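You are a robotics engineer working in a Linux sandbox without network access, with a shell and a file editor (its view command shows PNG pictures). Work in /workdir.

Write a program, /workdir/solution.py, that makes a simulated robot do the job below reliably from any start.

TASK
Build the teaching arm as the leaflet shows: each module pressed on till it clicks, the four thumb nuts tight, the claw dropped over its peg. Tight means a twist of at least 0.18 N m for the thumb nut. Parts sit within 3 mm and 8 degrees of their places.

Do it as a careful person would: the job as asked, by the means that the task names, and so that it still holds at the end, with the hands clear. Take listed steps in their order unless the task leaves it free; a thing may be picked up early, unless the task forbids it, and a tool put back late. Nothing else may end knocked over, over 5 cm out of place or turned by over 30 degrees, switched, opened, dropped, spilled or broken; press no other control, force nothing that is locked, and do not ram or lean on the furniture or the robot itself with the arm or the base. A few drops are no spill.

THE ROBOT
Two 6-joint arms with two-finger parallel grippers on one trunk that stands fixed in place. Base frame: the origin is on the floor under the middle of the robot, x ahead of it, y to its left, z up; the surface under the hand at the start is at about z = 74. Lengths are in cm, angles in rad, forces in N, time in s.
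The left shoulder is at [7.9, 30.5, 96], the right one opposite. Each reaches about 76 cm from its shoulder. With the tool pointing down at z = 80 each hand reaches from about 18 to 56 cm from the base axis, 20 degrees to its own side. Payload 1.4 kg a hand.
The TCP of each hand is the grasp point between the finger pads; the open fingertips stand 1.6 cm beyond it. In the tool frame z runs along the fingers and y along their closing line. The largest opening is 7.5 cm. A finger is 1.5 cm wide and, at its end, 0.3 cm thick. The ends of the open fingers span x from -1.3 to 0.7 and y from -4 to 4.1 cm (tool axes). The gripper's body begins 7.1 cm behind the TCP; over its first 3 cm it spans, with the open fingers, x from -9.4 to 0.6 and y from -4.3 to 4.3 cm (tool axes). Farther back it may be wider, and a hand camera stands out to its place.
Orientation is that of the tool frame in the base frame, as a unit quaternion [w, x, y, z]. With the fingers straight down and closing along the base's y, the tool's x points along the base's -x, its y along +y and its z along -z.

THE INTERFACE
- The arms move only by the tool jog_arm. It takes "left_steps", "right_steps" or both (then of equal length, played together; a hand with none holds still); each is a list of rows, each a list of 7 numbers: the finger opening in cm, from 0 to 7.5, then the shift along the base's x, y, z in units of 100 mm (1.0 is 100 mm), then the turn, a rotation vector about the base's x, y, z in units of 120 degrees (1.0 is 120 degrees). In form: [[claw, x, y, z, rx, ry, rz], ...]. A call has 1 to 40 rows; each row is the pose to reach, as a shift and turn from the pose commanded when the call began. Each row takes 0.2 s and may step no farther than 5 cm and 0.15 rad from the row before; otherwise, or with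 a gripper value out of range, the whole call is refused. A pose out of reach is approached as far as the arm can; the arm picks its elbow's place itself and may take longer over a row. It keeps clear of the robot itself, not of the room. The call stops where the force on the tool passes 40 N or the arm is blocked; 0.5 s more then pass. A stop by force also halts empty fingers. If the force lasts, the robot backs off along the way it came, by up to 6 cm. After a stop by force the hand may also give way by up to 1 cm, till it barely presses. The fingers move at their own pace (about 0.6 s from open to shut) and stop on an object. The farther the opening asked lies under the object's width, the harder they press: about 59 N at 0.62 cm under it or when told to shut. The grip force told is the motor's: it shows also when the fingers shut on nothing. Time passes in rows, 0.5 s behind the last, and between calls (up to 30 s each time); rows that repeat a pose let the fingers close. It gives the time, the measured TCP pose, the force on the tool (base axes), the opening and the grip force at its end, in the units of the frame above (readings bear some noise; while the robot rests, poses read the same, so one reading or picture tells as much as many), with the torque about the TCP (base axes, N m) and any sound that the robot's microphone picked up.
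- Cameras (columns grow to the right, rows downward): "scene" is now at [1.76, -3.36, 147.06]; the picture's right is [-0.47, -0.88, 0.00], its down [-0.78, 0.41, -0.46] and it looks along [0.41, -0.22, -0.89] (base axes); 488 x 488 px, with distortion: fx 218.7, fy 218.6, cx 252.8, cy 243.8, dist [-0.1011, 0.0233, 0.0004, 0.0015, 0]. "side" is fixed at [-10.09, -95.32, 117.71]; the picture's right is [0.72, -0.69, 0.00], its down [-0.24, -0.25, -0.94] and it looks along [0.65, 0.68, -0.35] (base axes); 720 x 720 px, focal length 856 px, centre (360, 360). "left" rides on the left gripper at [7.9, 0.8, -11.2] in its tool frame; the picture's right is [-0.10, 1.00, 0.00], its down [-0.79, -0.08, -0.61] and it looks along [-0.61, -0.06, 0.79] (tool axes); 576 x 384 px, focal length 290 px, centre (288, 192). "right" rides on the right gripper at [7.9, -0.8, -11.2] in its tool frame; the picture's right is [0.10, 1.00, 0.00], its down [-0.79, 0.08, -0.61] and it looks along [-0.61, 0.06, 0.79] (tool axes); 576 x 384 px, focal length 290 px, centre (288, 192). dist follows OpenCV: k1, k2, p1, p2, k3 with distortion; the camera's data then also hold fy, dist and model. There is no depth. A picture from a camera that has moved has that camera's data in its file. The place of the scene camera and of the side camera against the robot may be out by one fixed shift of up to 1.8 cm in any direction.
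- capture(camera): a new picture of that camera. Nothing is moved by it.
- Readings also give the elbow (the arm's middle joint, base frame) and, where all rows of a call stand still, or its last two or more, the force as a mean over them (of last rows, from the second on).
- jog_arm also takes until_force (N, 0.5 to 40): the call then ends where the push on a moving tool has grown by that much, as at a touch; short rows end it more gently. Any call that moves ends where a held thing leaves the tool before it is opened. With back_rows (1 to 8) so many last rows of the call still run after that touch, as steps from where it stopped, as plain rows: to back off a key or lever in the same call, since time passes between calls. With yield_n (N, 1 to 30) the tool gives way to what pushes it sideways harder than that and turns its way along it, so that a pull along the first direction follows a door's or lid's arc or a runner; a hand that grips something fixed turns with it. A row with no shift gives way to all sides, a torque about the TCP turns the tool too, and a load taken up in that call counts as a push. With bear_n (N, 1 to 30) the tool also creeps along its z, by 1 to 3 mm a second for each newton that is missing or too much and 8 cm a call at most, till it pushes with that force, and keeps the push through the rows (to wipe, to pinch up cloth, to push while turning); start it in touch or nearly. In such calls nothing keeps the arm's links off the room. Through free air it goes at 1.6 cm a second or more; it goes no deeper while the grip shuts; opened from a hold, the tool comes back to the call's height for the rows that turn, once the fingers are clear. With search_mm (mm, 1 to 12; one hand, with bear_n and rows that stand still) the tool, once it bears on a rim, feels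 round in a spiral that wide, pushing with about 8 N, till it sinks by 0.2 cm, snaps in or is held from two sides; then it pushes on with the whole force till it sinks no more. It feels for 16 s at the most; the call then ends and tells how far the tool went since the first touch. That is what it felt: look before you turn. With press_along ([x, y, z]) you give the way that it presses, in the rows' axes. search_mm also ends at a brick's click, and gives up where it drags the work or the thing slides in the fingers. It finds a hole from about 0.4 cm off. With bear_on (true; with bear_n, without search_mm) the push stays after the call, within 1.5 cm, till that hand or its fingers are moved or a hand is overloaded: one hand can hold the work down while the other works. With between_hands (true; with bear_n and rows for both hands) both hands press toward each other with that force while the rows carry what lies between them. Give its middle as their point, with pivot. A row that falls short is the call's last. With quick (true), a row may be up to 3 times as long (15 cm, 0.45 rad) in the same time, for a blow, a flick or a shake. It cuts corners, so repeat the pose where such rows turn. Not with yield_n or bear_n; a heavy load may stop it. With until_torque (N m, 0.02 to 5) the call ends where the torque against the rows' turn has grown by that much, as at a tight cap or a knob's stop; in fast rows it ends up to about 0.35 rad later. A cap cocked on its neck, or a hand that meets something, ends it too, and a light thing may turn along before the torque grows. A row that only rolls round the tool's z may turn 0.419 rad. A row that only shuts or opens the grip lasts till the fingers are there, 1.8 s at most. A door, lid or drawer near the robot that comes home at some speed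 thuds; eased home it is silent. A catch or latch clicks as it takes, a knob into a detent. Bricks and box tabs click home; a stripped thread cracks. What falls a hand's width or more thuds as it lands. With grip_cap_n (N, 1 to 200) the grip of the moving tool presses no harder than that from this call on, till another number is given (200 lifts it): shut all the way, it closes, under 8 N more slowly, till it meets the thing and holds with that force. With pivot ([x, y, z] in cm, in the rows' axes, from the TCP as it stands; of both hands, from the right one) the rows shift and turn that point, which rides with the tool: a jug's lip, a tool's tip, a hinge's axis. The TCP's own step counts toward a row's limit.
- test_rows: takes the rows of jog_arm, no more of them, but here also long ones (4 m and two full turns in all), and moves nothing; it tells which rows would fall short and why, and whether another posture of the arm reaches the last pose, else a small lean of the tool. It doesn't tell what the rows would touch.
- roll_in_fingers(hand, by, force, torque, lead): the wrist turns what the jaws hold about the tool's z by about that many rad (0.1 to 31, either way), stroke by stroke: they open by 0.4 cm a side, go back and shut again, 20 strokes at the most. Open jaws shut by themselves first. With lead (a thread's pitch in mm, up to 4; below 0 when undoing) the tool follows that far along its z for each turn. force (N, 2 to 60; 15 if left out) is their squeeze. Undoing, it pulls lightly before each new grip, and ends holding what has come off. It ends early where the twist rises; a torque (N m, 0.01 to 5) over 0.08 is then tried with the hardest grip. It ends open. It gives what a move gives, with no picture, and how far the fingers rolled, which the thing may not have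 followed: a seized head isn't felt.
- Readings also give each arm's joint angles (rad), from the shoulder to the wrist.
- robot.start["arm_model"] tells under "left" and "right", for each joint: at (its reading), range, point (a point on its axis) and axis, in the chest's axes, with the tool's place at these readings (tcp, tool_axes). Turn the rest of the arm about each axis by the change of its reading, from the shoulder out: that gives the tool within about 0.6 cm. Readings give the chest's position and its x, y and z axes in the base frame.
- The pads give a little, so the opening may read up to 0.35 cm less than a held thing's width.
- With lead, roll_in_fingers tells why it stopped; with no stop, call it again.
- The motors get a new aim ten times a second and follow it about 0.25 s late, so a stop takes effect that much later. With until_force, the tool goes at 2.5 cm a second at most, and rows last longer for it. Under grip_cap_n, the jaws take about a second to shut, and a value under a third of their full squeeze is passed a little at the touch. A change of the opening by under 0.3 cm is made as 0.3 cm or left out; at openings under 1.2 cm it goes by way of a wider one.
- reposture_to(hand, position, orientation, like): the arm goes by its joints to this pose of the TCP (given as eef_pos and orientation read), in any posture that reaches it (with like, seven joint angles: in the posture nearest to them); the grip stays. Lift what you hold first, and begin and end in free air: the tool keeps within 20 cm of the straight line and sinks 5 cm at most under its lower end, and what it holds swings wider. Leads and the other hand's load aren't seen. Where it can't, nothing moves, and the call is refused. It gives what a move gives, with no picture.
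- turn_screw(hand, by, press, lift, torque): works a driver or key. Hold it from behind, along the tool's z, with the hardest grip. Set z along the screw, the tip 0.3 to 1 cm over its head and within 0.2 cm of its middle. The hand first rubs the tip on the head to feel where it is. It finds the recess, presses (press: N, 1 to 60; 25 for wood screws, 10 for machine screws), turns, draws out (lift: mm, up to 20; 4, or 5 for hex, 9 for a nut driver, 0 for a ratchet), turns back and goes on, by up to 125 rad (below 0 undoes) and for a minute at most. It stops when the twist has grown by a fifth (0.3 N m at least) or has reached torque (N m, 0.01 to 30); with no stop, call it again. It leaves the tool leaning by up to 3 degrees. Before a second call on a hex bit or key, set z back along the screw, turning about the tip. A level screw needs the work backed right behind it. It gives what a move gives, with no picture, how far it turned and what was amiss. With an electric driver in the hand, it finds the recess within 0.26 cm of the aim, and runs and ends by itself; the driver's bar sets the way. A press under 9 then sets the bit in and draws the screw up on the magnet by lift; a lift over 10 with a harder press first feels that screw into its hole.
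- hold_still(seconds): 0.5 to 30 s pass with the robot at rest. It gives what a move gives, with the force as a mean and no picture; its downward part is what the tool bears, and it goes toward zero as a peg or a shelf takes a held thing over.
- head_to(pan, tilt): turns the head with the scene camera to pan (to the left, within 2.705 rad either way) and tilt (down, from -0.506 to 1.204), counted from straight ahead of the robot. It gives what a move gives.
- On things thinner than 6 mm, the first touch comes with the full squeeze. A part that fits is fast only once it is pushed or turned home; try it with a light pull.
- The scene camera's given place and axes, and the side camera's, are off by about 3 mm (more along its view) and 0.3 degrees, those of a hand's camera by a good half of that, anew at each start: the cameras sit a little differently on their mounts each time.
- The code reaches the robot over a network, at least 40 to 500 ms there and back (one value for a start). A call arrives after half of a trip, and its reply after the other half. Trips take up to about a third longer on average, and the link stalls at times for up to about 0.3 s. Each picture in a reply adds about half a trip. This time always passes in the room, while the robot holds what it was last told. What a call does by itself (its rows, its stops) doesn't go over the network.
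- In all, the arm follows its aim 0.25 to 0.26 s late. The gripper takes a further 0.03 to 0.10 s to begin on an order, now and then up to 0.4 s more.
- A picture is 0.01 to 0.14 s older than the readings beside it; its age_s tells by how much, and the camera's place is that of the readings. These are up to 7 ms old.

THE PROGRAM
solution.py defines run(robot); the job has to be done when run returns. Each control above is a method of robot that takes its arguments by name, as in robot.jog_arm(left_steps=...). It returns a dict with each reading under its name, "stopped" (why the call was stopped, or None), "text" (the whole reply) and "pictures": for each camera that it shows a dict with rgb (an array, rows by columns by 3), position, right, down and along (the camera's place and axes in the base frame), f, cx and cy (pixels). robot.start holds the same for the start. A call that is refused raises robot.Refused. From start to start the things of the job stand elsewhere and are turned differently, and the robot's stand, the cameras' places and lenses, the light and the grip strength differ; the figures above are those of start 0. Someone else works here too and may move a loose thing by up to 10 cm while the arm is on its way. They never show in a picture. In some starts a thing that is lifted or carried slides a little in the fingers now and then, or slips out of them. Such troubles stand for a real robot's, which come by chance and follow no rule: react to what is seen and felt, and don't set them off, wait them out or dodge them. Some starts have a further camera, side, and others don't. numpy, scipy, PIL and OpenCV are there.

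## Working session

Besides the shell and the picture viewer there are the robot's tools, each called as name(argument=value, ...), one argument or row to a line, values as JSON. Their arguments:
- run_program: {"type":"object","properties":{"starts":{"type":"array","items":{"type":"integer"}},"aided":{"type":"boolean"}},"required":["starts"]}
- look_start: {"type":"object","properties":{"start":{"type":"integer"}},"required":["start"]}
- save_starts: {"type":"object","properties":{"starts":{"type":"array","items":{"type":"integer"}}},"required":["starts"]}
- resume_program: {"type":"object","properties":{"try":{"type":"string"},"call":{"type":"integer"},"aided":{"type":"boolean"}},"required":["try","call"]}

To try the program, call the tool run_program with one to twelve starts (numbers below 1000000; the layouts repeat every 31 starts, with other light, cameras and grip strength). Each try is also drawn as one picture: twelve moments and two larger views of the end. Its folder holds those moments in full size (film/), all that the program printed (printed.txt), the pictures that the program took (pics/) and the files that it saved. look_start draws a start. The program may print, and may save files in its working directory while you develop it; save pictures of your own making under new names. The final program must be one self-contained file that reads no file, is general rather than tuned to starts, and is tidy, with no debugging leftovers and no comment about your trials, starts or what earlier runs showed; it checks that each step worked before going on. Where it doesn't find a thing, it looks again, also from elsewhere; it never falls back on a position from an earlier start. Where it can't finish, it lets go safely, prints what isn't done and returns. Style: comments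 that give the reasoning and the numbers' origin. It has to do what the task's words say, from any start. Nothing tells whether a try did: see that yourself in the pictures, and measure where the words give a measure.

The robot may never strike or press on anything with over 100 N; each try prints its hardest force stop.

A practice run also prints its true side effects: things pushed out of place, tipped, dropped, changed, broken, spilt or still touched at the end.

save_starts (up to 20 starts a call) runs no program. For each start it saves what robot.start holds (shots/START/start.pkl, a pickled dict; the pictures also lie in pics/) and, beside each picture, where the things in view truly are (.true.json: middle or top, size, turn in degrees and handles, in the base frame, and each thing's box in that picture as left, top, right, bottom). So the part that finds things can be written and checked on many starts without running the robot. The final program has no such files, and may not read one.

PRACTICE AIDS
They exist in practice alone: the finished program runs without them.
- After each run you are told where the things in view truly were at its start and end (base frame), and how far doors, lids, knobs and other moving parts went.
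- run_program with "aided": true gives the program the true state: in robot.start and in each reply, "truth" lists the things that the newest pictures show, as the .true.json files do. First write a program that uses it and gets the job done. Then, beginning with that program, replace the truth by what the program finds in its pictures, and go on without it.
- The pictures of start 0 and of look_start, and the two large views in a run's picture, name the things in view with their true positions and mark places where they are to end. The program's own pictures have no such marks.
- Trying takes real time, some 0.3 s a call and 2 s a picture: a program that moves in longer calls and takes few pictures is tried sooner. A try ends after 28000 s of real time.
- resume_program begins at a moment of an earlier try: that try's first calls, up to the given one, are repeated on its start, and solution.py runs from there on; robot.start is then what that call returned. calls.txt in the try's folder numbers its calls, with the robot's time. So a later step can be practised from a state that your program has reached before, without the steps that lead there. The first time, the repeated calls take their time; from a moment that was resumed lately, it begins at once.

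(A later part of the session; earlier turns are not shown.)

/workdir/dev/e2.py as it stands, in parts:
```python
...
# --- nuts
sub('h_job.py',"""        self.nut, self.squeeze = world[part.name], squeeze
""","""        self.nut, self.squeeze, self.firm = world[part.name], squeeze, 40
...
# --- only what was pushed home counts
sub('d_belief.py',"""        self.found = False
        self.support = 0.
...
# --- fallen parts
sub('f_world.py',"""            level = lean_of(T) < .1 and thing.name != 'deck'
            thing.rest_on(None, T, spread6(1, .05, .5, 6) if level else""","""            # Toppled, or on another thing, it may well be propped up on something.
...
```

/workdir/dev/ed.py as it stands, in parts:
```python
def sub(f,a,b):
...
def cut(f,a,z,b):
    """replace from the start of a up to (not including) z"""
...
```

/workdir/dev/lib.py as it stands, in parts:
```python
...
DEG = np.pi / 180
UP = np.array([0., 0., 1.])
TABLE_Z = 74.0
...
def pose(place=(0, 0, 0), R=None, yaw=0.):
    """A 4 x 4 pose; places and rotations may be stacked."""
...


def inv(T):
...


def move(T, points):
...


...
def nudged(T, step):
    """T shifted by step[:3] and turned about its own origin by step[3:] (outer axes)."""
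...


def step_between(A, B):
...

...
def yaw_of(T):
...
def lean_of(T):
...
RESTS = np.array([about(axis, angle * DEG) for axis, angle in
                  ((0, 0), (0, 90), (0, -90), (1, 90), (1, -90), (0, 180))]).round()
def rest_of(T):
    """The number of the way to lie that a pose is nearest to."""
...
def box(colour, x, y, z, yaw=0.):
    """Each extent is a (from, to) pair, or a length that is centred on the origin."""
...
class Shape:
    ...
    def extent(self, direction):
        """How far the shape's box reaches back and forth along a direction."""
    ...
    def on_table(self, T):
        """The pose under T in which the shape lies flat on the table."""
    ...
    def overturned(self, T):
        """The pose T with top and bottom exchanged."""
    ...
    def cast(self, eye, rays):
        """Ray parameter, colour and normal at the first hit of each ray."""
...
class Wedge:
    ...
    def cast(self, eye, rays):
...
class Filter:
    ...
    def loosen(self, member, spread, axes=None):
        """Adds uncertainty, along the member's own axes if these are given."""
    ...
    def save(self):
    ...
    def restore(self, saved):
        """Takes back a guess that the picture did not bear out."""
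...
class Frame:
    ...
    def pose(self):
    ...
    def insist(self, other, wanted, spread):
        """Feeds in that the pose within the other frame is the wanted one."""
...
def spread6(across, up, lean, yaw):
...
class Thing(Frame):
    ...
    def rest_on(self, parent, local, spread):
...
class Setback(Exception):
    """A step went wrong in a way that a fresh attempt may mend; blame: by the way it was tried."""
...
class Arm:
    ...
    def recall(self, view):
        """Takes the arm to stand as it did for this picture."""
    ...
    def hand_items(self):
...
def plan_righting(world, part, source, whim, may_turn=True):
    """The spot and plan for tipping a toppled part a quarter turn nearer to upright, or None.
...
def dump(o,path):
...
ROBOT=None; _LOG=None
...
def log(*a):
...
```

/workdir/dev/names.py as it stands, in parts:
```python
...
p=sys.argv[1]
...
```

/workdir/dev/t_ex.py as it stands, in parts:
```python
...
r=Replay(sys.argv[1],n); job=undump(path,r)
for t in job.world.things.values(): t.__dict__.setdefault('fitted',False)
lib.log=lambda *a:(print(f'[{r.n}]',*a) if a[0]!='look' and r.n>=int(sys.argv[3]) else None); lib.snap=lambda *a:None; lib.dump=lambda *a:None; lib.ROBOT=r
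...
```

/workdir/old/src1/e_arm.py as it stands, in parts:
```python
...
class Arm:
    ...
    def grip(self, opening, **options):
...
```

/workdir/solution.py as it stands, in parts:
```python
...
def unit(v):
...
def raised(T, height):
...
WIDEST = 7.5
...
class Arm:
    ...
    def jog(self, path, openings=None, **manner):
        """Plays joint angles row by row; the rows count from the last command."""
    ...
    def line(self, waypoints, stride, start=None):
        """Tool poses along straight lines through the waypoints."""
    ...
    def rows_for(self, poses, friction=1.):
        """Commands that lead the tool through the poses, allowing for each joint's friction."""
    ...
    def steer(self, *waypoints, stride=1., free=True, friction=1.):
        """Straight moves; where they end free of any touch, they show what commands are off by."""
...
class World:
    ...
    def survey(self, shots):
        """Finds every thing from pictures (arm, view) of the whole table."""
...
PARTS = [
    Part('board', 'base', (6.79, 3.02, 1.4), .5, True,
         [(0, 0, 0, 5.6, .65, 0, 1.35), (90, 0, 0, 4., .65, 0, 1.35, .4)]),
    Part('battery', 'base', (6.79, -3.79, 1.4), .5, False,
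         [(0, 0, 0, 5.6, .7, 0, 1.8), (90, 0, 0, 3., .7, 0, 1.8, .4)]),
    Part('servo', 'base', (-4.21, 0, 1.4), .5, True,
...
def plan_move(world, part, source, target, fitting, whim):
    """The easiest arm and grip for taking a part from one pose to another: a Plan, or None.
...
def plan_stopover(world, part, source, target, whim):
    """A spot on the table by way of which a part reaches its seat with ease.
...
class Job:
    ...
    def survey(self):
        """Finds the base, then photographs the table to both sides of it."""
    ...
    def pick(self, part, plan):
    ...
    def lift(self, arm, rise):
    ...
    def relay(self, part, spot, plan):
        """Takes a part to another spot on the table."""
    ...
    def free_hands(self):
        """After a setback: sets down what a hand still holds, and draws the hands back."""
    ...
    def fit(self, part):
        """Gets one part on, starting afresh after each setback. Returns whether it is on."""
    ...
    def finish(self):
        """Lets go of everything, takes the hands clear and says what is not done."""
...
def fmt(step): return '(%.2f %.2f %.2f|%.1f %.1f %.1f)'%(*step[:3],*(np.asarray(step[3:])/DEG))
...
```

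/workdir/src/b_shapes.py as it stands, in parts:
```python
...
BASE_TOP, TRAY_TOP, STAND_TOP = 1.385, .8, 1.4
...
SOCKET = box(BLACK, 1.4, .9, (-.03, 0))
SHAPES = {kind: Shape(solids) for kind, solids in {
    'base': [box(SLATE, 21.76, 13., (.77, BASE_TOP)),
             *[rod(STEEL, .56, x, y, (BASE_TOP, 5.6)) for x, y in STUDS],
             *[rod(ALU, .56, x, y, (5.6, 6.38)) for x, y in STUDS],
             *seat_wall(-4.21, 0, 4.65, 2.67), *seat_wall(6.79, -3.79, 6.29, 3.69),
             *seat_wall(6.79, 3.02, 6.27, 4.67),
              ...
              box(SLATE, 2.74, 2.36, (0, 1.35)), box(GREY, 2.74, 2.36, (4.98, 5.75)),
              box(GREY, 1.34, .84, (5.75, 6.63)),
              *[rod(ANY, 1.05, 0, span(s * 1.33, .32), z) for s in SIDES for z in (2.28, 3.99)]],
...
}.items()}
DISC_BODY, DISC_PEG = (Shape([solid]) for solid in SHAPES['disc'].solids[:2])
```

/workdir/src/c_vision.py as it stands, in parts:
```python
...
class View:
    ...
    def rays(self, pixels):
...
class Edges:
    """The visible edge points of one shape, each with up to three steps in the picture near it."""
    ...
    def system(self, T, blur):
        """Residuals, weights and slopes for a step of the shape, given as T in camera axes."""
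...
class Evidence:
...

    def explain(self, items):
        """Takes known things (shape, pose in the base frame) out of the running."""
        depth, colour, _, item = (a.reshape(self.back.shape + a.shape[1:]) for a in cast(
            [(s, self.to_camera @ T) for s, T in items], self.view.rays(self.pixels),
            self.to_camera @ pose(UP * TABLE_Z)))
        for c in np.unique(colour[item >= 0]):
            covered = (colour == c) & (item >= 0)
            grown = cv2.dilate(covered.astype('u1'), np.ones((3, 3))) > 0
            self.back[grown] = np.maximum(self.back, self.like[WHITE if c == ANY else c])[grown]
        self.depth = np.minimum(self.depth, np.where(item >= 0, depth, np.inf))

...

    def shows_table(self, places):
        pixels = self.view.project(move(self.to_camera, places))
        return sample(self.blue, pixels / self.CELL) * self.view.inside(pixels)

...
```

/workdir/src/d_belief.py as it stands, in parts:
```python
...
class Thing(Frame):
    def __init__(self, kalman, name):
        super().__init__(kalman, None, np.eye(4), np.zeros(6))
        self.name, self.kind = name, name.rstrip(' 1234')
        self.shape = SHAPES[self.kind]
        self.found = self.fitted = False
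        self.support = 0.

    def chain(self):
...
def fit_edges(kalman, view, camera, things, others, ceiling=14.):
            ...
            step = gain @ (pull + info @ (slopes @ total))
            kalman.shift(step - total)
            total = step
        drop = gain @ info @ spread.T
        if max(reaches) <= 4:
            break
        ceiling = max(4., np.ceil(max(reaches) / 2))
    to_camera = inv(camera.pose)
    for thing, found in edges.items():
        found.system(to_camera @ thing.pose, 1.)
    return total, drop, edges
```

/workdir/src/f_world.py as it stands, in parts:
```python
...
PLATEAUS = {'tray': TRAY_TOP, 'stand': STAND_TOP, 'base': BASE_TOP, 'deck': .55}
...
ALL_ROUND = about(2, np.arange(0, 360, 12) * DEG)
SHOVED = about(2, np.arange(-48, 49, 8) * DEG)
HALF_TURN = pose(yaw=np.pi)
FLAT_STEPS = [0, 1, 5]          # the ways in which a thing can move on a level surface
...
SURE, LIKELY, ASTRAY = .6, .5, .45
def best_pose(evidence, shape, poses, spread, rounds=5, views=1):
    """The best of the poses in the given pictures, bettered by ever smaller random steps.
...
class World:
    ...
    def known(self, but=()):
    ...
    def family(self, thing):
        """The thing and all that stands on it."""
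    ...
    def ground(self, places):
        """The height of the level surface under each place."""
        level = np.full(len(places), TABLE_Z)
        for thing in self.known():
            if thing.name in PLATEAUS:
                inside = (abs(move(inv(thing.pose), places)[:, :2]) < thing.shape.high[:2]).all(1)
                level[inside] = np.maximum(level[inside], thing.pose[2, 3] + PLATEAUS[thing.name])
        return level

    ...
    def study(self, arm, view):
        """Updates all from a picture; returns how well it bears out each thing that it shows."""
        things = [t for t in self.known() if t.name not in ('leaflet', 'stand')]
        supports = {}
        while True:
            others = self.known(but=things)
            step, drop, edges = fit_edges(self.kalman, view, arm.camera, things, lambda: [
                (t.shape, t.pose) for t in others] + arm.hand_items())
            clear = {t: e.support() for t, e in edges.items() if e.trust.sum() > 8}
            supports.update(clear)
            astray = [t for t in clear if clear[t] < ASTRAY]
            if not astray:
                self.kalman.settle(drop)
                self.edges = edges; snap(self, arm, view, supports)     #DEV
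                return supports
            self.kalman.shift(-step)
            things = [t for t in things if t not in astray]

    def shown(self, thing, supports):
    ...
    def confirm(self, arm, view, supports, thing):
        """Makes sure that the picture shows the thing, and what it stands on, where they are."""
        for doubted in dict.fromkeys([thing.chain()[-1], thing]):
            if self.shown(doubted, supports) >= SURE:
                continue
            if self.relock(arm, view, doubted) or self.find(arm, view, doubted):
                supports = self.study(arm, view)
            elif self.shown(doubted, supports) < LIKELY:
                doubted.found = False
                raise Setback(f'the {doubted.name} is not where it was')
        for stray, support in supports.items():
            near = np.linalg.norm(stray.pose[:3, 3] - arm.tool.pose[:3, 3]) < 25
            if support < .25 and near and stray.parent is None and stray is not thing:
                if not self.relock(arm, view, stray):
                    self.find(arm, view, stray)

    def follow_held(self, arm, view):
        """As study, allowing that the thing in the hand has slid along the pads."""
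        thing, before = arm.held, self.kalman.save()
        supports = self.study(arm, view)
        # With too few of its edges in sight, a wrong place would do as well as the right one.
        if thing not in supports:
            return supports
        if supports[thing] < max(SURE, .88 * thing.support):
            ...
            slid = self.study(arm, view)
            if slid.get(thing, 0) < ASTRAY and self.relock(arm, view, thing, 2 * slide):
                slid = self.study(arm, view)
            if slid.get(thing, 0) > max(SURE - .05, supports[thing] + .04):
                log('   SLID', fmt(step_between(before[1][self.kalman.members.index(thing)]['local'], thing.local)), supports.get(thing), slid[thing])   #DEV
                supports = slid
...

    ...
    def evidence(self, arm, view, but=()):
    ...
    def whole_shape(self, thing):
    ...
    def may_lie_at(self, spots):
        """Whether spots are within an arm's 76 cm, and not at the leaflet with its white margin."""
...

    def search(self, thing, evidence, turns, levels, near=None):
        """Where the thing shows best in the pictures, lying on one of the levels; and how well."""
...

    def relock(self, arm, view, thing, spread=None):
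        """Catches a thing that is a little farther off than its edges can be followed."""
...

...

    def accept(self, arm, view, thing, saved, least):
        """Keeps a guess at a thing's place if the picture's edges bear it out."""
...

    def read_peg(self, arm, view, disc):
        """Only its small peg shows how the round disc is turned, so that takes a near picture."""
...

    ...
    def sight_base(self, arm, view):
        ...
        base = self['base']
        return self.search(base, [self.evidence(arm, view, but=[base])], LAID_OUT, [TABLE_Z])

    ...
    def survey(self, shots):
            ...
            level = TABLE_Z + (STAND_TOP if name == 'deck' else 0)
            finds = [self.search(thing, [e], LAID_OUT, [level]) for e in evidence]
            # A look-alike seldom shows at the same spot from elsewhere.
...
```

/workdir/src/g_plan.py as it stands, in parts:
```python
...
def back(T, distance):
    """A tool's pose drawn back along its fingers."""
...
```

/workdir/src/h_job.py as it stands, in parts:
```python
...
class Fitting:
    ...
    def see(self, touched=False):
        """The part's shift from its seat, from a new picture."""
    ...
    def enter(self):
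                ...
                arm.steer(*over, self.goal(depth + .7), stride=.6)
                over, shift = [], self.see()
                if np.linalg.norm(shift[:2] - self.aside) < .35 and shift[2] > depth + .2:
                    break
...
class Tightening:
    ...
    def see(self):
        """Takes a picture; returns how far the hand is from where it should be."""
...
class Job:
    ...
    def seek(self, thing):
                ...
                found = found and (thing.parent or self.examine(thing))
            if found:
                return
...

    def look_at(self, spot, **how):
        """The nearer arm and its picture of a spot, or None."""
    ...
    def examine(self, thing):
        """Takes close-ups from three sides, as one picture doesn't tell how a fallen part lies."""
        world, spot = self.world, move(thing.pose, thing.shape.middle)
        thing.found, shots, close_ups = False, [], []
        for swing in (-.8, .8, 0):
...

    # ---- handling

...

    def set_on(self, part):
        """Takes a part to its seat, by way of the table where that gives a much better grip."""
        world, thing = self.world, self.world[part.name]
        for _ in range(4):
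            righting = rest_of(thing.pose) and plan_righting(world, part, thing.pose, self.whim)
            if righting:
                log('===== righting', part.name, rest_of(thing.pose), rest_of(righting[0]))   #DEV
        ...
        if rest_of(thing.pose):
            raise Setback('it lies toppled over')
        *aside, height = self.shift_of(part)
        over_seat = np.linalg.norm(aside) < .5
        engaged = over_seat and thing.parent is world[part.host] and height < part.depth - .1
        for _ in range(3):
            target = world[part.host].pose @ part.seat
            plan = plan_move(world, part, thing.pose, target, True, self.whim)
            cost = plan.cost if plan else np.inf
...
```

```bash
cd /workdir/dev; cat ed.py; cat > e1.py <<'EOF'
from ed import *
sub('b_shapes.py',"""              box(GREY, 1.34, .84, (5.75, 6.63)),""","""              box(GREY, 1.34, .84, (5.75, 6.63)), SOCKET,""")
sub('c_vision.py',"""    def shows_table(self, places):""",'''    def cover(self, shape, seen):
        """The gain summed over the pixels that a shape covers, given its pose in camera axes."""
        depth, colour, _, item = (a.reshape(self.back.shape + a.shape[1:]) for a in cast(
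            [(shape, seen)], self.view.rays(self.pixels), self.to_camera @ pose(UP * (TABLE_Z - 1))))
        gain = np.take_along_axis(self.like, colour[None], 0)[0] - self.back
        return np.clip(gain, -3, 3)[(item == 0) & (colour != ANY) & (depth < self.depth + .5)].sum()

    def shows_table(self, places):''')
cut('f_world.py',"    def relock(self","    def accept(self",'''    def relock(self, arm, view, thing, spread=None, least=SURE):
        """Catches a thing that is a little farther off than its edges can be followed."""
        spread = spread6(1, .3 if thing.parent else 0, 0, 8) if spread is None else spread
        saved, shape = self.kalman.save(), self.whole_shape(thing)
        axes = thing.parent.pose[:3, :3] if thing.parent else np.eye(3)
        steps = np.diag(np.hypot(spread, spread6(0, .3, 0, 0))) @ np.kron(np.eye(2), axes.T)
        poses = np.array([nudged(thing.pose, step)
                          for step in np.random.default_rng(0).normal(size=(400, 6)) @ steps])
        _, T = best_pose([self.evidence(arm, view, self.family(thing))], shape, poses, steps / 2)
        seen = inv(arm.camera.pose) @ T
        self.kalman.loosen(thing, spread)
        if thing is not arm.held:
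            self.kalman.loosen(arm, .1 * np.array(arm.ERROR_SPREAD))
        thing.found = True
        thing.insist(arm.camera, seen, [.2, .2, .6] + [4 * DEG] * 3)
        return self.accept(arm, view, thing, saved, least)

    def guesses(self, thing, evidence, rests, near=None):
        """The poses in which the pictures' colours may show a lost thing, the best first."""
        shape, last = self.whole_shape(thing), thing.pose[:3, :3]
        levels = {TABLE_Z} | {round(t.pose[2, 3] + PLATEAUS[t.name], 1) for t in self.known()
                              if t.name in PLATEAUS and thing.name not in ('base', 'tray')}
        if thing.name == 'deck':
            levels.add(TABLE_Z + STAND_TOP)
        # A part of the base may look like its other end, but a shove turns it only so far.
        turns = SHOVED @ last if thing.name == 'base' else ALL_ROUND
        finds = []
        for rest, level in itertools.product(rests, levels):
            merit, T = self.search(thing, evidence, turns @ RESTS[rest], level, near)
            if merit > .2:
                finds.append(T)
                if thing.name != 'base':
                    middle = pose(move(T, shape.middle))
                    finds.append(best_pose(evidence, shape, middle @ HALF_TURN @ inv(middle) @ T[None],
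                                           np.diag(spread6(.3, 0, 0, 2))[FLAT_STEPS], 3)[1])
        gains = [sum(e.cover(shape, e.to_camera @ T) for e in evidence) for T in finds]
        kept = []
        for k in np.argsort(gains)[::-1]:
            # Of the poses that look just alike, it has taken the one that is the least turn away.
            T = max(finds[k] @ shape.look_alikes(thing.kind), key=lambda T: (T[:3, :3] * last).sum())
            steps = [step_between(T, other) for other in kept]
            if gains[k] > .5 * max(gains) and all(
                    np.linalg.norm(step[:3]) > 1 or np.linalg.norm(step[3:]) > .5 for step in steps):
                kept.append(T)
        log('   guesses', thing.name, [(rest_of(finds[k]), round(float(gains[k]))) for k in np.argsort(gains)[::-1]], len(kept))   #DEV
        return kept

    def lay(self, thing, T):
        """Toppled, or on another thing, a fallen part may well be propped up on something."""
        level = lean_of(T) < .1 and T[2, 3] < TABLE_Z + .1
        thing.rest_on(None, T, spread6(1, .05, .5, 6) if level else spread6(1, .4, 5, 6))

    def find(self, arm, view, thing, rests=(0,), least=SURE):
        """Searches the picture for a thing that has been moved and lies in one of these ways."""
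        saved = self.kalman.save()
        thing.found = False
        for T in self.guesses(thing, [self.evidence(arm, view)], rests)[:2]:
            self.lay(thing, T)
            if self.accept(arm, view, thing, saved, least):
                return True
        self.kalman.restore(saved)
        return False

    def identify(self, thing, shots):
        """Tells how a fallen thing lies, by fitting each guess to the edges in its close-ups."""
        thing.found, evidence = False, []
        for arm, view in shots:
            arm.recall(view)
            self.study(arm, view)
            evidence.append(self.evidence(arm, view))
        saved, trials = self.kalman.save(), []
        for T in self.guesses(thing, evidence, range(6), move(thing.pose, thing.shape.middle))[:7]:
            self.kalman.restore(saved)
            thing.rest_on(None, T, spread6(.4, .3, 5, 6))
            for arm, view in shots:
                arm.recall(view)
                self.study(arm, view)
            hits = expected = gain = 0
            for (arm, view), e in zip(shots, evidence):
                arm.recall(view)
                self.study(arm, view)
                edges, seen = self.edges_of(thing, arm, view)
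                if edges.count:
                    hits, expected = hits + edges.hit @ edges.trust, expected + edges.trust.sum()
                gain += e.cover(thing.shape, seen)
            log('   trial', rest_of(thing.pose), thing.pose[:3, 3], round(yaw_of(thing.pose @ pose(R=RESTS[rest_of(thing.pose)].T)) / DEG), 'lean %.0f' % (np.arccos((RESTS[:, 2] @ thing.pose[2, :3]).max()) / DEG), 'hits %.0f of %.0f = %.2f' % (hits, expected, hits / max(expected, 1)), 'gain %.0f' % gain)   #DEV
            if hits > LIKELY * expected:
                trials.append((hits - ASTRAY * expected + gain / 40, self.kalman.save()))
        self.kalman.restore(max(trials, key=lambda trial: trial[0], default=(0, saved))[1])
        return thing.found

    def edges_of(self, thing, arm, view):
        to_camera = inv(arm.camera.pose)
        items = [(t.shape, t.pose) for t in [thing] + self.known(but=[thing])] + arm.hand_items()
        items = [(shape, to_camera @ T) for shape, T in items]
        edges = Edges(view, items, 0, to_camera @ pose(UP * TABLE_Z), 3)
        if edges.count:
            edges.system(items[0][1], 1.)
        return edges, items[0][1]

''')
cut('f_world.py',"    def search(self","    def relock(self",'''    def search(self, thing, evidence, turns, level, near=None):
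        """Where the thing shows best in the pictures, lying at this level; and how well."""
        shape = self.whole_shape(thing)
        cell = .3 + .06 * shape.radius
        height = level + np.ptp(shape.extent(turns[0, 2])) / 2
        spots = np.vstack([e.spots(shape, height) for e in evidence])[:, :2]
        spots = cell * np.unique((spots / cell).round(), axis=0)
        spots = np.c_[spots, np.full(len(spots), height)]
        keep = self.may_lie_at(spots)
        if near is not None:
            keep &= np.linalg.norm((spots - near)[:, :2], axis=1) < 2.5
        if thing.name not in PLATEAUS:
            keep &= abs(self.ground(spots) - level) < .1
        if not keep.any():
            return 0, None
        poses = pose(spots[keep, None], turns).reshape(-1, 4, 4) @ pose(-shape.middle)
        return best_pose(evidence, shape, poses, np.diag(spread6(.6 * cell, 0, 0, 6))[FLAT_STEPS])

''')
sub('f_world.py',"LAID_OUT, [TABLE_Z])","LAID_OUT, TABLE_Z)")
sub('f_world.py',"LAID_OUT, [level])","LAID_OUT, level)")
EOF
cat ed.py >/dev/null; sed -n 1,225p ../src/g_plan.py | sed -n 120,225p
```

```text
def sub(f,a,b):
    p='/workdir/src/'+f; s=open(p).read(); assert s.count(a)==1,(f,a[:70],s.count(a)); open(p,'w').write(s.replace(a,b))
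def cut(f,a,z,b):
    """replace from the start of a up to (not including) z"""
    p='/workdir/src/'+f; s=open(p).read(); assert s.count(a)==1,(f,a[:70],s.count(a)); i=s.index(a); j=s.index(z,i+len(a)); open(p,'w').write(s[:i]+b+s[j:])
        if arm.room(q) > .1 and clearance(world, arm, q, WIDEST)[0] > 2:
            return q
    return None


# ---------------------------------------------------------------- choosing grips

PAD = np.array([-.4, 0, .9])        # the middle of a fingertip's pad, in the tool frame
FIRST_TURN = -50 * DEG              # what a nut is turned by before it is let go

# The closing direction in degrees (None: any), the place and width between the pads, the least
# height of the fingertips, the best height of the pads and the top of the faces that they press,
# all in the part's frame; then what speaks against the hold, how much of the width is a boss that
# the pads may miss, and how much wider the fingers open.
Hold = collections.namedtuple('Hold', 'closing x y width floor best top cost boss spare',
                              defaults=[0., 0., 2.4])
# Who takes a part how, how it is turned on arrival, and how far the fingers open at each end.
Plan = collections.namedtuple('Plan', 'cost arm grip spin opening release')


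class Part:
    """How a part goes on: onto what, where, how deep it slides in, and how it can be held."""

    def __init__(self, name, host, place, depth, clicks, holds):
        self.name, self.host, self.seat, self.depth = name, host, pose(place), depth
        self.kind, self.clicks = name.rstrip(' 1234'), clicks
        self.holds = [Hold(*hold) for hold in holds]


# In the leaflet's order. A depth is the height of the wall, peg or stud that the part goes over.
PARTS = [
    Part('board', 'base', (6.79, 3.02, 1.4), .5, True,
         [(0, 0, 0, 5.6, .65, 0, 1.35), (90, 0, 0, 4., .65, 0, 1.35, .4)]),
    Part('battery', 'base', (6.79, -3.79, 1.4), .5, False,
         [(0, 0, 0, 5.6, .7, 0, 1.8), (90, 0, 0, 3., .7, 0, 1.8, .4)]),
    Part('servo', 'base', (-4.21, 0, 1.4), .5, True,
         [(0, 0, 0, 4., .9, 2.2, 3.5), (90, 0, 0, 2., .9, 2.2, 3.5, .4)]),
    Part('radio', 'board', (1.39, 0, 1.7), .7, True,
         [(0, 0, 0, 1.4, .3, 0, 1.9), (90, 0, 0, 2.4, .3, 0, 1.9, .4)]),
    *[Part(f'spacer {n + 1}', 'base', (x, y, 1.4), 5., False, [(None, 0, 0, 1.4, 1., 2.6, 3.8)])
      for n, (x, y) in enumerate(STUDS)],
    # On its stand the fingertips can reach below the deck; on the table they have to touch that.
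    Part('deck', 'base', (-4.2, 0, 5.2), 1.2, False,
         [hold for floor, cost in ((-.6, 0), (0, .5)) for hold in
          [(90, 0, 0, 5.2, floor, 0, .54, cost)] + [(0, x, y, 2.2, floor, 0, .54, cost + .4)
                                                    for x in (-4.5, 4.5) for y in (-3.8, 3.8)]]),
    *[Part(f'nut {n + 1}', 'base', (x, y, 5.8), .58, False, [(None, 0, 0, 2.5, .25, 0, 1.2)])
      for n, (x, y) in enumerate(STUDS)],
    Part('disc', 'servo', (0, 0, 4.42), .82, True, [(None, 0, 0, 5.2, .25, 0, 1.3)]),
    Part('shoulder', 'disc', (0, 0, 1.3), .88, True,
         [(0, 0, 0, 4.2, .5, 1.8, 3.35), (90, 0, 0, 2.85, .5, 2.1, 3., .4, .45)]),
    Part('upper', 'shoulder', (0, 0, 3.4), .88, True,
         [(0, 0, 0, 3., .3, 1., 5.75), (90, 0, 0, 3., .5, 2.5, 5.75)]),
    Part('elbow', 'upper', (0, 0, 5.8), .88, True,
         [(0, 0, 0, 3.2, .4, 1.5, 2.65), (90, 0, 0, 2.45, .4, 1.7, 2.3, .4, .5)]),
    # For its peg the fingers open less than the block under it is long, so they can't catch that.
    Part('forearm', 'elbow', (0, 0, 2.7), .88, True,
         [(90, .3, 0, 2.4, .25, 0, 1.75), (0, 0, 0, 1.36, 1.85, 0, 2.6, .4, 0, 1.1)]),
    Part('head', 'forearm', (0, 0, 1.75), .88, True,
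         [(90, 0, 0, 2.6, .3, 1.3, 2.35), (0, .24, 0, 2.7, .4, 1.6, 2.2, .4, .5)]),
    Part('claw', 'forearm', (7.5, 0, .45), .88, False,
         [(90, -.2, 0, 3.35, .3, 0, 2.), (0, 0, 0, 3., 1.25, 0, 2., .4)]),
]


class Grip:
    """One way to hold a part: the tool's pose in the part's frame, and the hold that it uses.

    The pads come to the hold's faces turned by skew, and find the part that much wider; they go so
    far beyond its middle. They sit high enough for the hand to clear the table in each of the
    given ways for the part to lie.
    """

    TIPS = np.array([[-.9, 0, 1.65], [.4, 0, 1.65]])

    def __init__(self, shape, hold, heading, tilt, skew=0., beyond=0., rests=(0,)):
        self.shape, self.hold, self.heading, self.tilt, self.skew = shape, hold, heading, tilt, skew
        R = tool_axes(heading + skew, tilt)
        self.centre = np.array([hold.x, hold.y, (hold.floor + hold.top) / 2])
        for rest in rests:
            up = RESTS[rest][2]
            ground, top = shape.extent(up)
            floor, best, top = ((ground + .25, self.centre @ up, top - .1) if rest
                                else (hold.floor, hold.best, hold.top))
            tips = ((self.TIPS - PAD) @ (up @ R)).min()
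            # Tilted far, the hand has to take hold higher up to keep camera and heel off the table.
            hand = ((HAND_BALLS[:, :3] - PAD) @ (up @ R) - HAND_BALLS[:, 3]).min()
            height = max(best, floor - tips)
            shallow = max(0, min(ground + .45 - hand, top - .75 - tips) - height)
            self.centre += up * (height + shallow - self.centre @ up)
        self.pose = pose(self.centre - R @ PAD + beyond * about(2, heading + skew)[:, 0], R)
        self.width = hold.width
        if skew:
            skin = shape.skin()[0] - self.centre
            near = (skin[:, 2] > tips) & (np.linalg.norm(skin[:, :2], axis=1) < hold.width / 2 + 1)
            self.width = max(hold.width, 2 * abs(skin[near] @ R[:, 1]).max() + .1)
        # The more the tool is tilted, the flatter the camera sees a joint and the more a push slides.
        slants = np.arctan2(*-(RESTS[list(rests), 2] @ R)[:, [0, 2]].T)
        self.cost = 2.5 * ((slants - 10 * DEG) ** 2).max() + hold.cost + 6 * abs(skew)
        # Met askew, a part swings away about its near corner. It springs out of the fingers if
        # that leaves them only its top edge or the rim of a boss.
        short = abs(hold.width / 2 * abs(np.sin(skew)) - beyond)
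        self.cost += (20 if hold.boss else 3) * short + (8 if skew else 2) * shallow

    @property
    def standoff(self):
```

```bash
cd /workdir/dev; cp -r ../src ../old/src_037a; cat > e1.py <<'EOF'
from ed import *
sub('b_shapes.py',"""              box(GREY, 1.34, .84, (5.75, 6.63)),""","""              box(GREY, 1.34, .84, (5.75, 6.63)), SOCKET,""")
sub('b_shapes.py',"""for solid in SHAPES['disc'].solids[:2])
""",'''for solid in SHAPES['disc'].solids[:2])


def look_alikes(kind):
    """The turns of a thing that leave its looks the same."""
    lopsided = kind in ('base', 'tray', 'board', 'forearm', 'head', 'claw')
    step = 360 if lopsided else 90 if kind in ('nut', 'spacer') else 180
    turns = pose(yaw=np.arange(0, 360, step) * DEG)
    if kind in ('nut', 'spacer', 'battery', 'deck'):
        return np.concatenate([turns, SHAPES[kind].overturned(turns)])
    return turns
''')
sub('c_vision.py',"""    def shows_table(self, places):""",'''    def cover(self, shape, seen):
        """The gain summed over the pixels that a shape covers, given its pose in camera axes."""
        depth, colour, _, item = self.render([(shape, seen)])
        gain = np.take_along_axis(self.like, colour[None], 0)[0] - self.back
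        return np.clip(gain, -3, 3)[(item == 0) & (colour != ANY) & (depth < self.depth + .5)].sum()

    def shows_table(self, places):''')
cut('c_vision.py',"    def explain(self","        for c in np.unique",'''    def render(self, items):
        return (a.reshape(self.back.shape + a.shape[1:]) for a in
                cast(items, self.view.rays(self.pixels), self.to_camera @ pose(UP * TABLE_Z)))

    def explain(self, items):
        """Takes known things (shape, pose in the base frame) out of the running."""
        depth, colour, _, item = self.render([(shape, self.to_camera @ T) for shape, T in items])
''')
cut('f_world.py',"    def search(self","    def read_peg(self",'''    def search(self, thing, evidence, turns, level, near=None):
        """Where the thing shows best in the pictures, lying at this level; and how well."""
        shape = self.whole_shape(thing)
        cell = .3 + .06 * shape.radius
        height = level + np.ptp(shape.extent(turns[0, 2])) / 2
        spots = np.vstack([e.spots(shape, height) for e in evidence])[:, :2]
        spots = cell * np.unique((spots / cell).round(), axis=0)
        spots = np.c_[spots, np.full(len(spots), height)]
        keep = self.may_lie_at(spots)
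        if near is not None:
            keep &= np.linalg.norm((spots - near)[:, :2], axis=1) < 2.5
        if thing.name not in PLATEAUS:
            keep &= abs(self.ground(spots) - level) < .1
        if not keep.any():
            return 0, None
        poses = pose(spots[keep, None], turns).reshape(-1, 4, 4) @ pose(-shape.middle)
        return best_pose(evidence, shape, poses, np.diag(spread6(.6 * cell, 0, 0, 6))[FLAT_STEPS])

    def relock(self, arm, view, thing, spread=None, least=SURE):
        """Catches a thing that is a little farther off than its edges can be followed."""
        spread = spread6(1, .3 if thing.parent else 0, 0, 8) if spread is None else spread
        saved, shape = self.kalman.save(), self.whole_shape(thing)
        axes = thing.parent.pose[:3, :3] if thing.parent else np.eye(3)
        steps = np.diag(np.hypot(spread, spread6(0, .3, 0, 0))) @ np.kron(np.eye(2), axes.T)
        poses = np.array([nudged(thing.pose, step)
                          for step in np.random.default_rng(0).normal(size=(400, 6)) @ steps])
        _, T = best_pose([self.evidence(arm, view, self.family(thing))], shape, poses, steps / 2)
        seen = inv(arm.camera.pose) @ T
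        self.kalman.loosen(thing, spread)
        if thing is not arm.held:
            self.kalman.loosen(arm, .1 * np.array(arm.ERROR_SPREAD))
        thing.found = True
        thing.insist(arm.camera, seen, [.2, .2, .6] + [4 * DEG] * 3)
        support = self.shown(thing, self.study(arm, view))
        log('   relock', thing.name, round(float(support), 2), thing.pose[:3, 3], rest_of(thing.pose), round(yaw_of(thing.pose) / DEG))   #DEV
        if support < least:
            self.kalman.restore(saved)
        return support >= least

    def guesses(self, thing, evidence, rests, near):
        """The poses in which the pictures' colours may show a lost thing, the best first."""
        shape, last = self.whole_shape(thing), thing.pose[:3, :3]
        levels = {TABLE_Z} | {round(t.pose[2, 3] + PLATEAUS[t.name], 1) for t in self.known()
                              if t.name in PLATEAUS and thing.name not in ('base', 'tray')}
        if thing.name == 'deck':
            levels = {TABLE_Z, TABLE_Z + STAND_TOP}
        # A part of the base may look like its other end, but a shove turns it only so far.
        turns = SHOVED @ last if thing.name == 'base' else ALL_ROUND
        finds = []
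        for rest, level in itertools.product(rests, levels):
            merit, T = self.search(thing, evidence, turns @ RESTS[rest], level, near)
            if merit > .2:
                finds.append(T)
            if merit > .2 and thing.name != 'base':
                middle = pose(move(T, shape.middle))
                finds.append(best_pose(evidence, shape, middle @ HALF_TURN @ inv(middle) @ T[None],
                                       np.diag(spread6(.3, 0, 0, 2))[FLAT_STEPS], rounds=3)[1])
        gains = [sum(e.cover(shape, e.to_camera @ T) for e in evidence) for T in finds]
        kept = []
        for k in np.argsort(gains)[::-1]:
            # Of poses that look just alike, it is in the one that is the least turn from its last.
            T = max(finds[k] @ look_alikes(thing.kind), key=lambda T: (T[:3, :3] * last).sum())
            steps = [step_between(T, other) / spread6(1, .5, 50, 50) for other in kept]
            if gains[k] > .5 * max(gains) and all(abs(step).max() > 1 for step in steps):
                kept.append(T)
        log('   guesses', thing.name, [(rest_of(finds[k]), round(float(gains[k]))) for k in np.argsort(gains)[::-1]], len(kept))   #DEV
        return kept

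    def find(self, thing, shots, rests=(0,), least=SURE, near=None):
        """Searches pictures (arm, view) for a thing that has been moved and lies in such a way.

        Colours tell little of black from grey, or of the height; so the edges judge each guess.
        """
        saved = best = self.kalman.save()
        thing.found, evidence, most = False, [], 0
        for arm, view in shots:
            arm.recall(view)
            evidence.append(self.evidence(arm, view))
        for T in self.guesses(thing, evidence, rests, near)[:2 + 2 * len(shots)]:
            self.kalman.restore(saved)
            # A fallen part may well be propped up on something.
            level = len(shots) == 1 and lean_of(T) < .1 and T[2, 3] < TABLE_Z + .1
            thing.rest_on(None, T, spread6(1, .05, .5, 6) if level else spread6(.6, .35, 5, 6))
            support, score = self.weigh(thing, shots, evidence)
            if support >= least and score > most:
                best, most = self.kalman.save(), score
        self.kalman.restore(best)
        if most and lean_of(thing.pose) < 5 * DEG and thing.pose[2, 3] < TABLE_Z + .25:
            thing.insist(None, thing.shape.on_table(thing.pose), spread6(9, .05, .5, 90))
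        return most > 0

    def weigh(self, thing, shots, evidence):
        """Fits a guess to the pictures; returns its best support, and a score to compare it by."""
        for arm, view in shots[1:]:
            arm.recall(view)
            self.study(arm, view)
        support = edges = colours = 0
        for (arm, view), e in zip(shots, evidence):
            arm.recall(view)
            supports = self.study(arm, view)
            support = max(support, self.shown(thing, supports))
            edges += sum((supports[t] - ASTRAY) * t.edge_weight
                         for t in self.family(thing) if t in supports)
            colours += e.cover(self.whole_shape(thing), inv(arm.camera.pose) @ thing.pose)
        log('   trial', rest_of(thing.pose), thing.pose[:3, 3], round(yaw_of(thing.pose @ pose(R=RESTS[rest_of(thing.pose)].T)) / DEG), 'lean %.0f' % (np.arccos((RESTS[:, 2] @ thing.pose[2, :3]).max()) / DEG), 'support %.2f edges %.1f colours %.0f' % (support, edges, colours))   #DEV
        return support, edges + colours / 40

''')
sub('f_world.py',"LAID_OUT, [TABLE_Z])","LAID_OUT, TABLE_Z)")
sub('f_world.py',"LAID_OUT, [level])","LAID_OUT, level)")
sub('f_world.py',"self.find(arm, view, doubted)","self.find(doubted, [(arm, view)])")
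sub('f_world.py',"self.find(arm, view, stray)","self.find(stray, [(arm, view)])")
sub('f_world.py',"""            clear = {t: e.support() for t, e in edges.items() if e.trust.sum() > 8}
""","""            for thing, found in edges.items():
                thing.edge_weight = found.trust.sum()
            clear = {t: e.support() for t, e in edges.items() if t.edge_weight > 8}
""")
sub('d_belief.py',"        self.support = 0.\n","        self.support = self.edge_weight = 0.\n")
cut('h_job.py',"            if thing.name in PLATEAUS:\n                found","            if found:","""            if thing.name in ('base', 'tray'):
                found = world.relock(*shot, thing) or world.find(thing, [shot])
            else:
                found = world.relock(*shot, thing) or world.find(thing, [shot], range(6), ASTRAY)
                found = found and (thing.parent or self.examine(thing))
""")
cut('h_job.py',"        thing.found, shots, close_ups","    # ---- handling","""        thing.found = False
        shots = [self.look_at(spot, height=12, swing=swing) for swing in (-.8, .8, 0)]
        shots = [shot for shot in shots if shot]
        self._ex = thing.name, [(arm.side, view.n) for arm, view in shots], spot; dump(self, f'x{ROBOT.n}_{thing.kind}.pkl')   #DEV
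        if shots and world.find(thing, shots, range(6), LIKELY, spot):
            log('   examined', thing.name, rest_of(thing.pose), thing.pose[:3, 3], round(lean_of(thing.pose) / DEG, 1))   #DEV
        return thing.found

""")
sub('h_job.py',"""    def set_on(self, part):
        \"\"\"Takes a part to its seat, by way of the table where that gives a much better grip.\"\"\"
        world, thing = self.world, self.world[part.name]
        for _ in range(4):
            righting = rest_of(thing.pose) and plan_righting(world, part, thing.pose, self.whim)
""","""    def stand_up(self, part):
        thing = self.world[part.name]
        for _ in range(4):
            righting = rest_of(thing.pose) and plan_righting(self.world, part, thing.pose, self.whim)
""")
sub('h_job.py',"""            raise Setback('it lies toppled over')
""","""            raise Setback('it lies toppled over')

    def set_on(self, part):
        \"\"\"Takes a part to its seat, by way of the table where that gives a much better grip.\"\"\"
        world, thing = self.world, self.world[part.name]
        self.stand_up(part)
""")
# slides of the held part
sub('f_world.py',"""            if slid.get(thing, 0) < ASTRAY and self.relock(arm, view, thing, 2 * slide):
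                slid = self.study(arm, view)
            if slid.get(thing, 0) > max(SURE - .05, supports[thing] + .04):
""","""            if slid.get(thing, 0) < ASTRAY and self.relock(arm, view, thing, 2 * slide, ASTRAY):
                slid = self.study(arm, view)
            # The poorer the new fit, the more it has to be better than the old one.
            if slid.get(thing, 0) > min(max(SURE - .05, supports[thing] + .04),
                                        max(ASTRAY, supports[thing] + .12)):
""")
sub('h_job.py',"""                over, shift = [], self.see()
""","""                # In free air the joints' friction reads as 4 N at the most.
                if arm.force[2] > 9:
                    self.world.kalman.loosen(self.thing, [.4, .03, .4, DEG, 10 * DEG, DEG])
                    raise Setback('it meets something on its way down')
                over, shift = [], self.see()
""")
EOF
python e1.py && python mk.py && grep -n "world.find\|self.find\|accept" ../src/*.py; grep -h "see enter F" ../runs/03[3-6]_*/log.txt | sed 's/.*F \[\(.*\)\] aim.*/\1/' | awk '{print $3}' | sort -n | tail -12
```

```text
../src/f_world.py:106:            if self.relock(arm, view, doubted) or self.find(doubted, [(arm, view)]):
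../src/f_world.py:115:                    self.find(stray, [(arm, view)])
../src/h_job.py:478:                found = world.relock(*shot, thing) or world.find(thing, [shot])
../src/h_job.py:480:                found = world.relock(*shot, thing) or world.find(thing, [shot], range(6), ASTRAY)
../src/h_job.py:501:        if shots and world.find(thing, shots, range(6), LIKELY, spot):
3.4
3.4
3.5
3.5
3.5
3.6
3.7
3.7
4.2
7.7
18.8
31.
```

```bash
cd /workdir/dev; cat > m_drop.py <<'EOF'
class Finished(Exception): pass
@guarded
def run(robot):
    job=Job(robot); world=job.world; job.survey()
    seed=int(os.getcwd().split('start')[-1]); rng=np.random.default_rng(seed)
    names=['upper','shoulder','elbow','head','forearm','servo','claw','radio','board','battery','disc','deck','spacer 1','nut 1']
    w=np.array([4,3,3,4,2,3,2,3,1,1,1.5,1.5,1,1.5]); names=rng.choice(names,5,replace=False,p=w/w.sum())
    def set_on(self,part):
        self.stand_up(part); thing=world[part.name]
        s=plan_stopover(world,part,thing.pose,world[part.host].pose@part.seat if part.host=='base' else raised(world['base'].pose,8),self.whim)
        if not s: raise Setback('no stopover')
        self.relay(part,*s[1:]); raise Finished
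    Job.set_on=set_on
    for name in names:
        part=[p for p in PARTS if p.name==name][0]; thing=world[name]; job.failures=0
        target=world['base'].pose@part.seat if part.host=='base' else raised(world['base'].pose,8)
        try:
            plan=plan_move(world,part,thing.pose,target,True,job.whim)
            if not plan: plan=plan_stopover(world,part,thing.pose,target,job.whim)[2]
            arm=plan.arm; job.pick(part,plan); job.lift(arm,3.5)
            way=(world['base'].pose-thing.pose)[:3,3]*[1,1,0]
            step=np.r_[unit(way)*min(rng.uniform(1,8),np.linalg.norm(way)-14),rng.normal(size=3)*[.3,.3,.2]]; step[2]=rng.uniform(1,4)
            rows=arm.rows_for(arm.line([nudged(arm.tool.pose,step)],2.))
            log('##### dropping',name,fmt(step))
            arm.jog(rows+rows[-1:]*4,[0]*(len(rows)-1)+[min(WIDEST,arm.gap+1.2)]*5)
            arm.steer(raised(arm.tool.pose,3)); arm.jog([arm.aim]*4,0); job.free_hands()
        except Exception as e:
            log('##### SETBACK',e,'|',' '.join(f'{f.name}:{f.lineno}' for f in traceback.extract_tb(e.__traceback__)))
            try: job.free_hands()
            except Exception: pass
            continue
        try: job.fit(part); log('##### FAILED',name); print('FAILED',name)
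        except Finished: log('##### recovered',name,thing.pose[:3,3]); print('recovered',name)
    job.done=PARTS; job.finish()
EOF
cat mk.py; python mk.py m_drop.py; python names.py /workdir/solution.py
```

```text
# builds solution.py for practice: library + recorder + a main file
import sys,glob
parts=[open(f).read() for f in sorted(glob.glob('/workdir/src/[a-z]_*.py'))]
lib=''.join(parts)+'\n'+open('/workdir/dev/rec.py').read()
open('/workdir/dev/lib.py','w').write(lib)
if len(sys.argv)>1:
    open('/workdir/solution.py','w').write(lib+'\n'+'\n'.join(open(f).read() for f in sys.argv[1:]))
unused ['_ex', 'blame', 'io', 'merit', 'persistent_id', 'persistent_load', 'spread', 'undump']
unknown attrs ['Pickler', 'Unpickler', '__traceback__', '_getframe', 'boss', 'cache', 'closing', 'co_name', 'equations', 'extract_tb', 'f_code', 'flush', 'format_exc', 'getcwd', 'groupby', 'jog_arm', 'lineno', 'makedirs', 'namedtuple', 'process_time', 'product', 'release', 'spare', 'spin', 'top', 'x', 'y']
```

```bash
cd /workdir/dev; ls ../runs/036_start265/*.pkl | tail -8; sed -i "s/t.__dict__.setdefault('fitted',False)/t.__dict__.setdefault('fitted',False); t.__dict__.setdefault('edge_weight',0)/" t_ex.py; (timeout 500 python t_ex.py 036_start265 uppr 738 2>&1 | cut -c1-260 | head -40) & (timeout 500 python t_ex.py 036_start268 deck 0 2>&1 | cut -c1-260 | head -50 > /tmp/o2.txt); wait; echo; cat /tmp/o2.txt
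```

```text
../runs/036_start265/j564_nut4.pkl
../runs/036_start265/j598_tig4.pkl
../runs/036_start265/j59_sero.pkl
../runs/036_start265/j695_disc.pkl
../runs/036_start265/j717_shor.pkl
../runs/036_start265/j733_uppr.pkl
../runs/036_start265/j75_rado.pkl
../runs/036_start265/j93_spa1.pkl
[738]   gripped 2.88 54.0 [1.  0.9 1.4] (0.00 0.12 -0.04|0.1 -0.2 0.0)
[740]   lifted (0.01 0.01 0.01|-0.0 -0.0 0.1) 0.74 2.88
[741]    HEARD None stopped in row 8 (right hand): the held thing left the tool; the commanded pose is now the measured one
upper: stopped in row 8 (right hand): the held thing left the tool; the commanded pose is now the measured one
[741] SETBACK upper stopped in row 8 (right hand): the held thing left the tool; the commanded pose is now the measured one | fit:2591 set_on:2566 bring:2314 travel:1556 jog:1045
[742] SEEK upper [ 59.53 -35.26  74.03]
[744]    relock upper 0.15 [ 57.96 -38.57  74.03] 0 -105
[744]    guesses upper [(4, 945), (3, 945), (3, 782), (4, 782), (0, 496), (0, 496), (5, 308), (5, 308)] 3
[744]    trial 4 [ 54.09 -39.89  75.56] 175 lean 0 support 0.72 edges 34.2 colours 956
[744]    trial 3 [ 59.96 -40.41  75.52] 175 lean 1 support 0.64 edges 22.9 colours 746
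[744]    trial 0 [ 55.73 -39.9   74.03] -177 lean 0 support 0.41 edges -4.7 colours 475
[750]    guesses upper [(4, 4310), (3, 4310), (4, 3418), (3, 3418)] 2
[750]    trial 4 [ 54.14 -39.94  75.5 ] 175 lean 1 support 0.73 edges 127.7 colours 4412
[750]    trial 3 [ 59.93 -40.47  75.48] 175 lean 1 support 0.67 edges 72.8 colours 3447
[750]    examined upper 4 [ 54.14 -39.94  75.5 ] 90.5
[750] ===== righting upper 4 4
[752]   approach (5.47 -0.71 -3.41|3.8 34.6 0.6) moved (-0.02 -0.01 0.03|-0.0 0.3 0.0)
[754]   approach (1.96 -0.00 -0.95|3.2 34.9 -0.1) moved (-0.03 0.00 0.04|-0.0 0.2 -0.0)
[755]   gripped 2.93 54.3 [-4.8  0.4  3.1] (-0.16 -0.08 0.13|3.5 35.3 -0.5)
[757]   lifted (0.03 0.02 -0.01|0.1 -0.2 0.0) 0.77 2.93
[761]   down -0.1 [ 2.6  3.2 13.4] 6.5
[763] ===== righting upper 5 1
[765]   approach (2.13 0.67 -6.04|13.1 51.9 -83.4) moved (-0.02 -0.04 -0.00|-0.0 -0.0 -0.2)
[767]   approach (0.97 0.35 -1.29|13.7 53.4 -84.5) moved (-0.01 -0.02 0.00|-0.0 -0.0 -0.3)
[768]   gripped 2.94 53.7 [2.6 0.  5.8] (0.67 -0.02 0.85|13.9 53.4 -84.1)
[770]    relock upper 0.11 [ 31.79 -32.07  83.42] 5 -18
[770]   lifted (0.00 0.00 0.00|0.0 0.0 -0.0) 0.17 2.94
upper: the arm cannot reach that far
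[770] SETBACK upper the arm cannot reach that far | fit:2591 set_on:2543 stand_up:2536 relay:2485 put_down:2465 bring:2314 travel:1524
diverged at 773: jog_arm vs capture

[186] ===== deck left 90 15 cost 0.6 4.6 3.6
[188]   approach (1.11 0.09 -5.11|0.9 0.4 0.5) moved (-0.01 -0.00 -0.00|-0.0 0.0 0.0)
[190]   approach (0.54 0.04 -2.16|0.2 0.2 -0.1) moved (-0.02 0.00 -0.00|-0.0 0.0 0.0)
[191]   gripped 2.12 59.7 [-9.6  1.3  2. ] (-0.04 -0.04 0.10|-0.1 -0.3 -0.2)
[193]   lifted (-0.01 0.00 0.07|0.0 -0.1 -0.1) 0.81 2.12
[194]    HEARD None stopped in row 6 (left hand): the held thing left the tool; the commanded pose is now the measured one
deck: stopped in row 6 (left hand): the held thing left the tool; the commanded pose is now the measured one
[194] SETBACK deck stopped in row 6 (left hand): the held thing left the tool; the commanded pose is now the measured one | fit:2591 set_on:2566 bring:2314 travel:1556 jog:1045
[195] SEEK deck [62.84 17.22 74.  ]
[197]    relock deck 0.58 [61.68 15.41 74.06] 0 -106
[197]    guesses deck [(5, 4236), (5, 4236), (0, 4213), (0, 4213), (5, 3448), (5, 3448), (0, 3360), (0, 3355), (1, 2692), (2, 2692), (2, 2682), (1, 2682), (1, 2600), (2, 2600), (2, 2449), (1, 2449)] 6
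[197]    trial 0 [60.77 15.86 75.41] -106 lean 0 support 0.79 edges 43.5 colours 4235
[197]    trial 0 [61.7  15.3  74.04] -106 lean 1 support 0.58 edges 12.7 colours 3462
[197]    trial 1 [58.99 16.27 78.69] -99 lean 0 support 0.40 edges -6.9 colours 2638
[197]    trial 2 [58.45 16.36 78.69] -99 lean 0 support 0.41 edges -4.8 colours 2681
[203]    guesses deck [(5, 12277), (5, 12264), (0, 12194), (0, 12152), (5, 9376), (5, 9324), (0, 9051), (0, 9004), (1, 3027), (2, 3027), (1, 2825), (2, 2825)] 2
[203]    trial 0 [60.79 15.89 75.35] -106 lean 0 support 0.80 edges 134.3 colours 12603
[203]    trial 0 [60.96 15.81 75.34] -106 lean 0 support 0.80 edges 133.6 colours 12574
[203]    examined deck 0 [60.79 15.89 75.35] 0.2
[203] ===== deck left 90 15 cost 0.9 4.6 3.6
[205]   approach (3.86 8.39 -3.10|2.8 10.0 0.2) moved (-0.00 -0.00 0.01|0.0 -0.0 0.0)
[207]   approach (7.05 4.05 -14.16|-1.8 -4.4 -1.7) moved (-0.00 -0.00 0.01|0.0 -0.0 0.0)
[208]   gripped 4.58 0.0 [ 5.8 -1.4 -1.5] (4.71 8.19 -2.50|5.6 19.5 0.4)
diverged at 209: jog_arm vs capture
```

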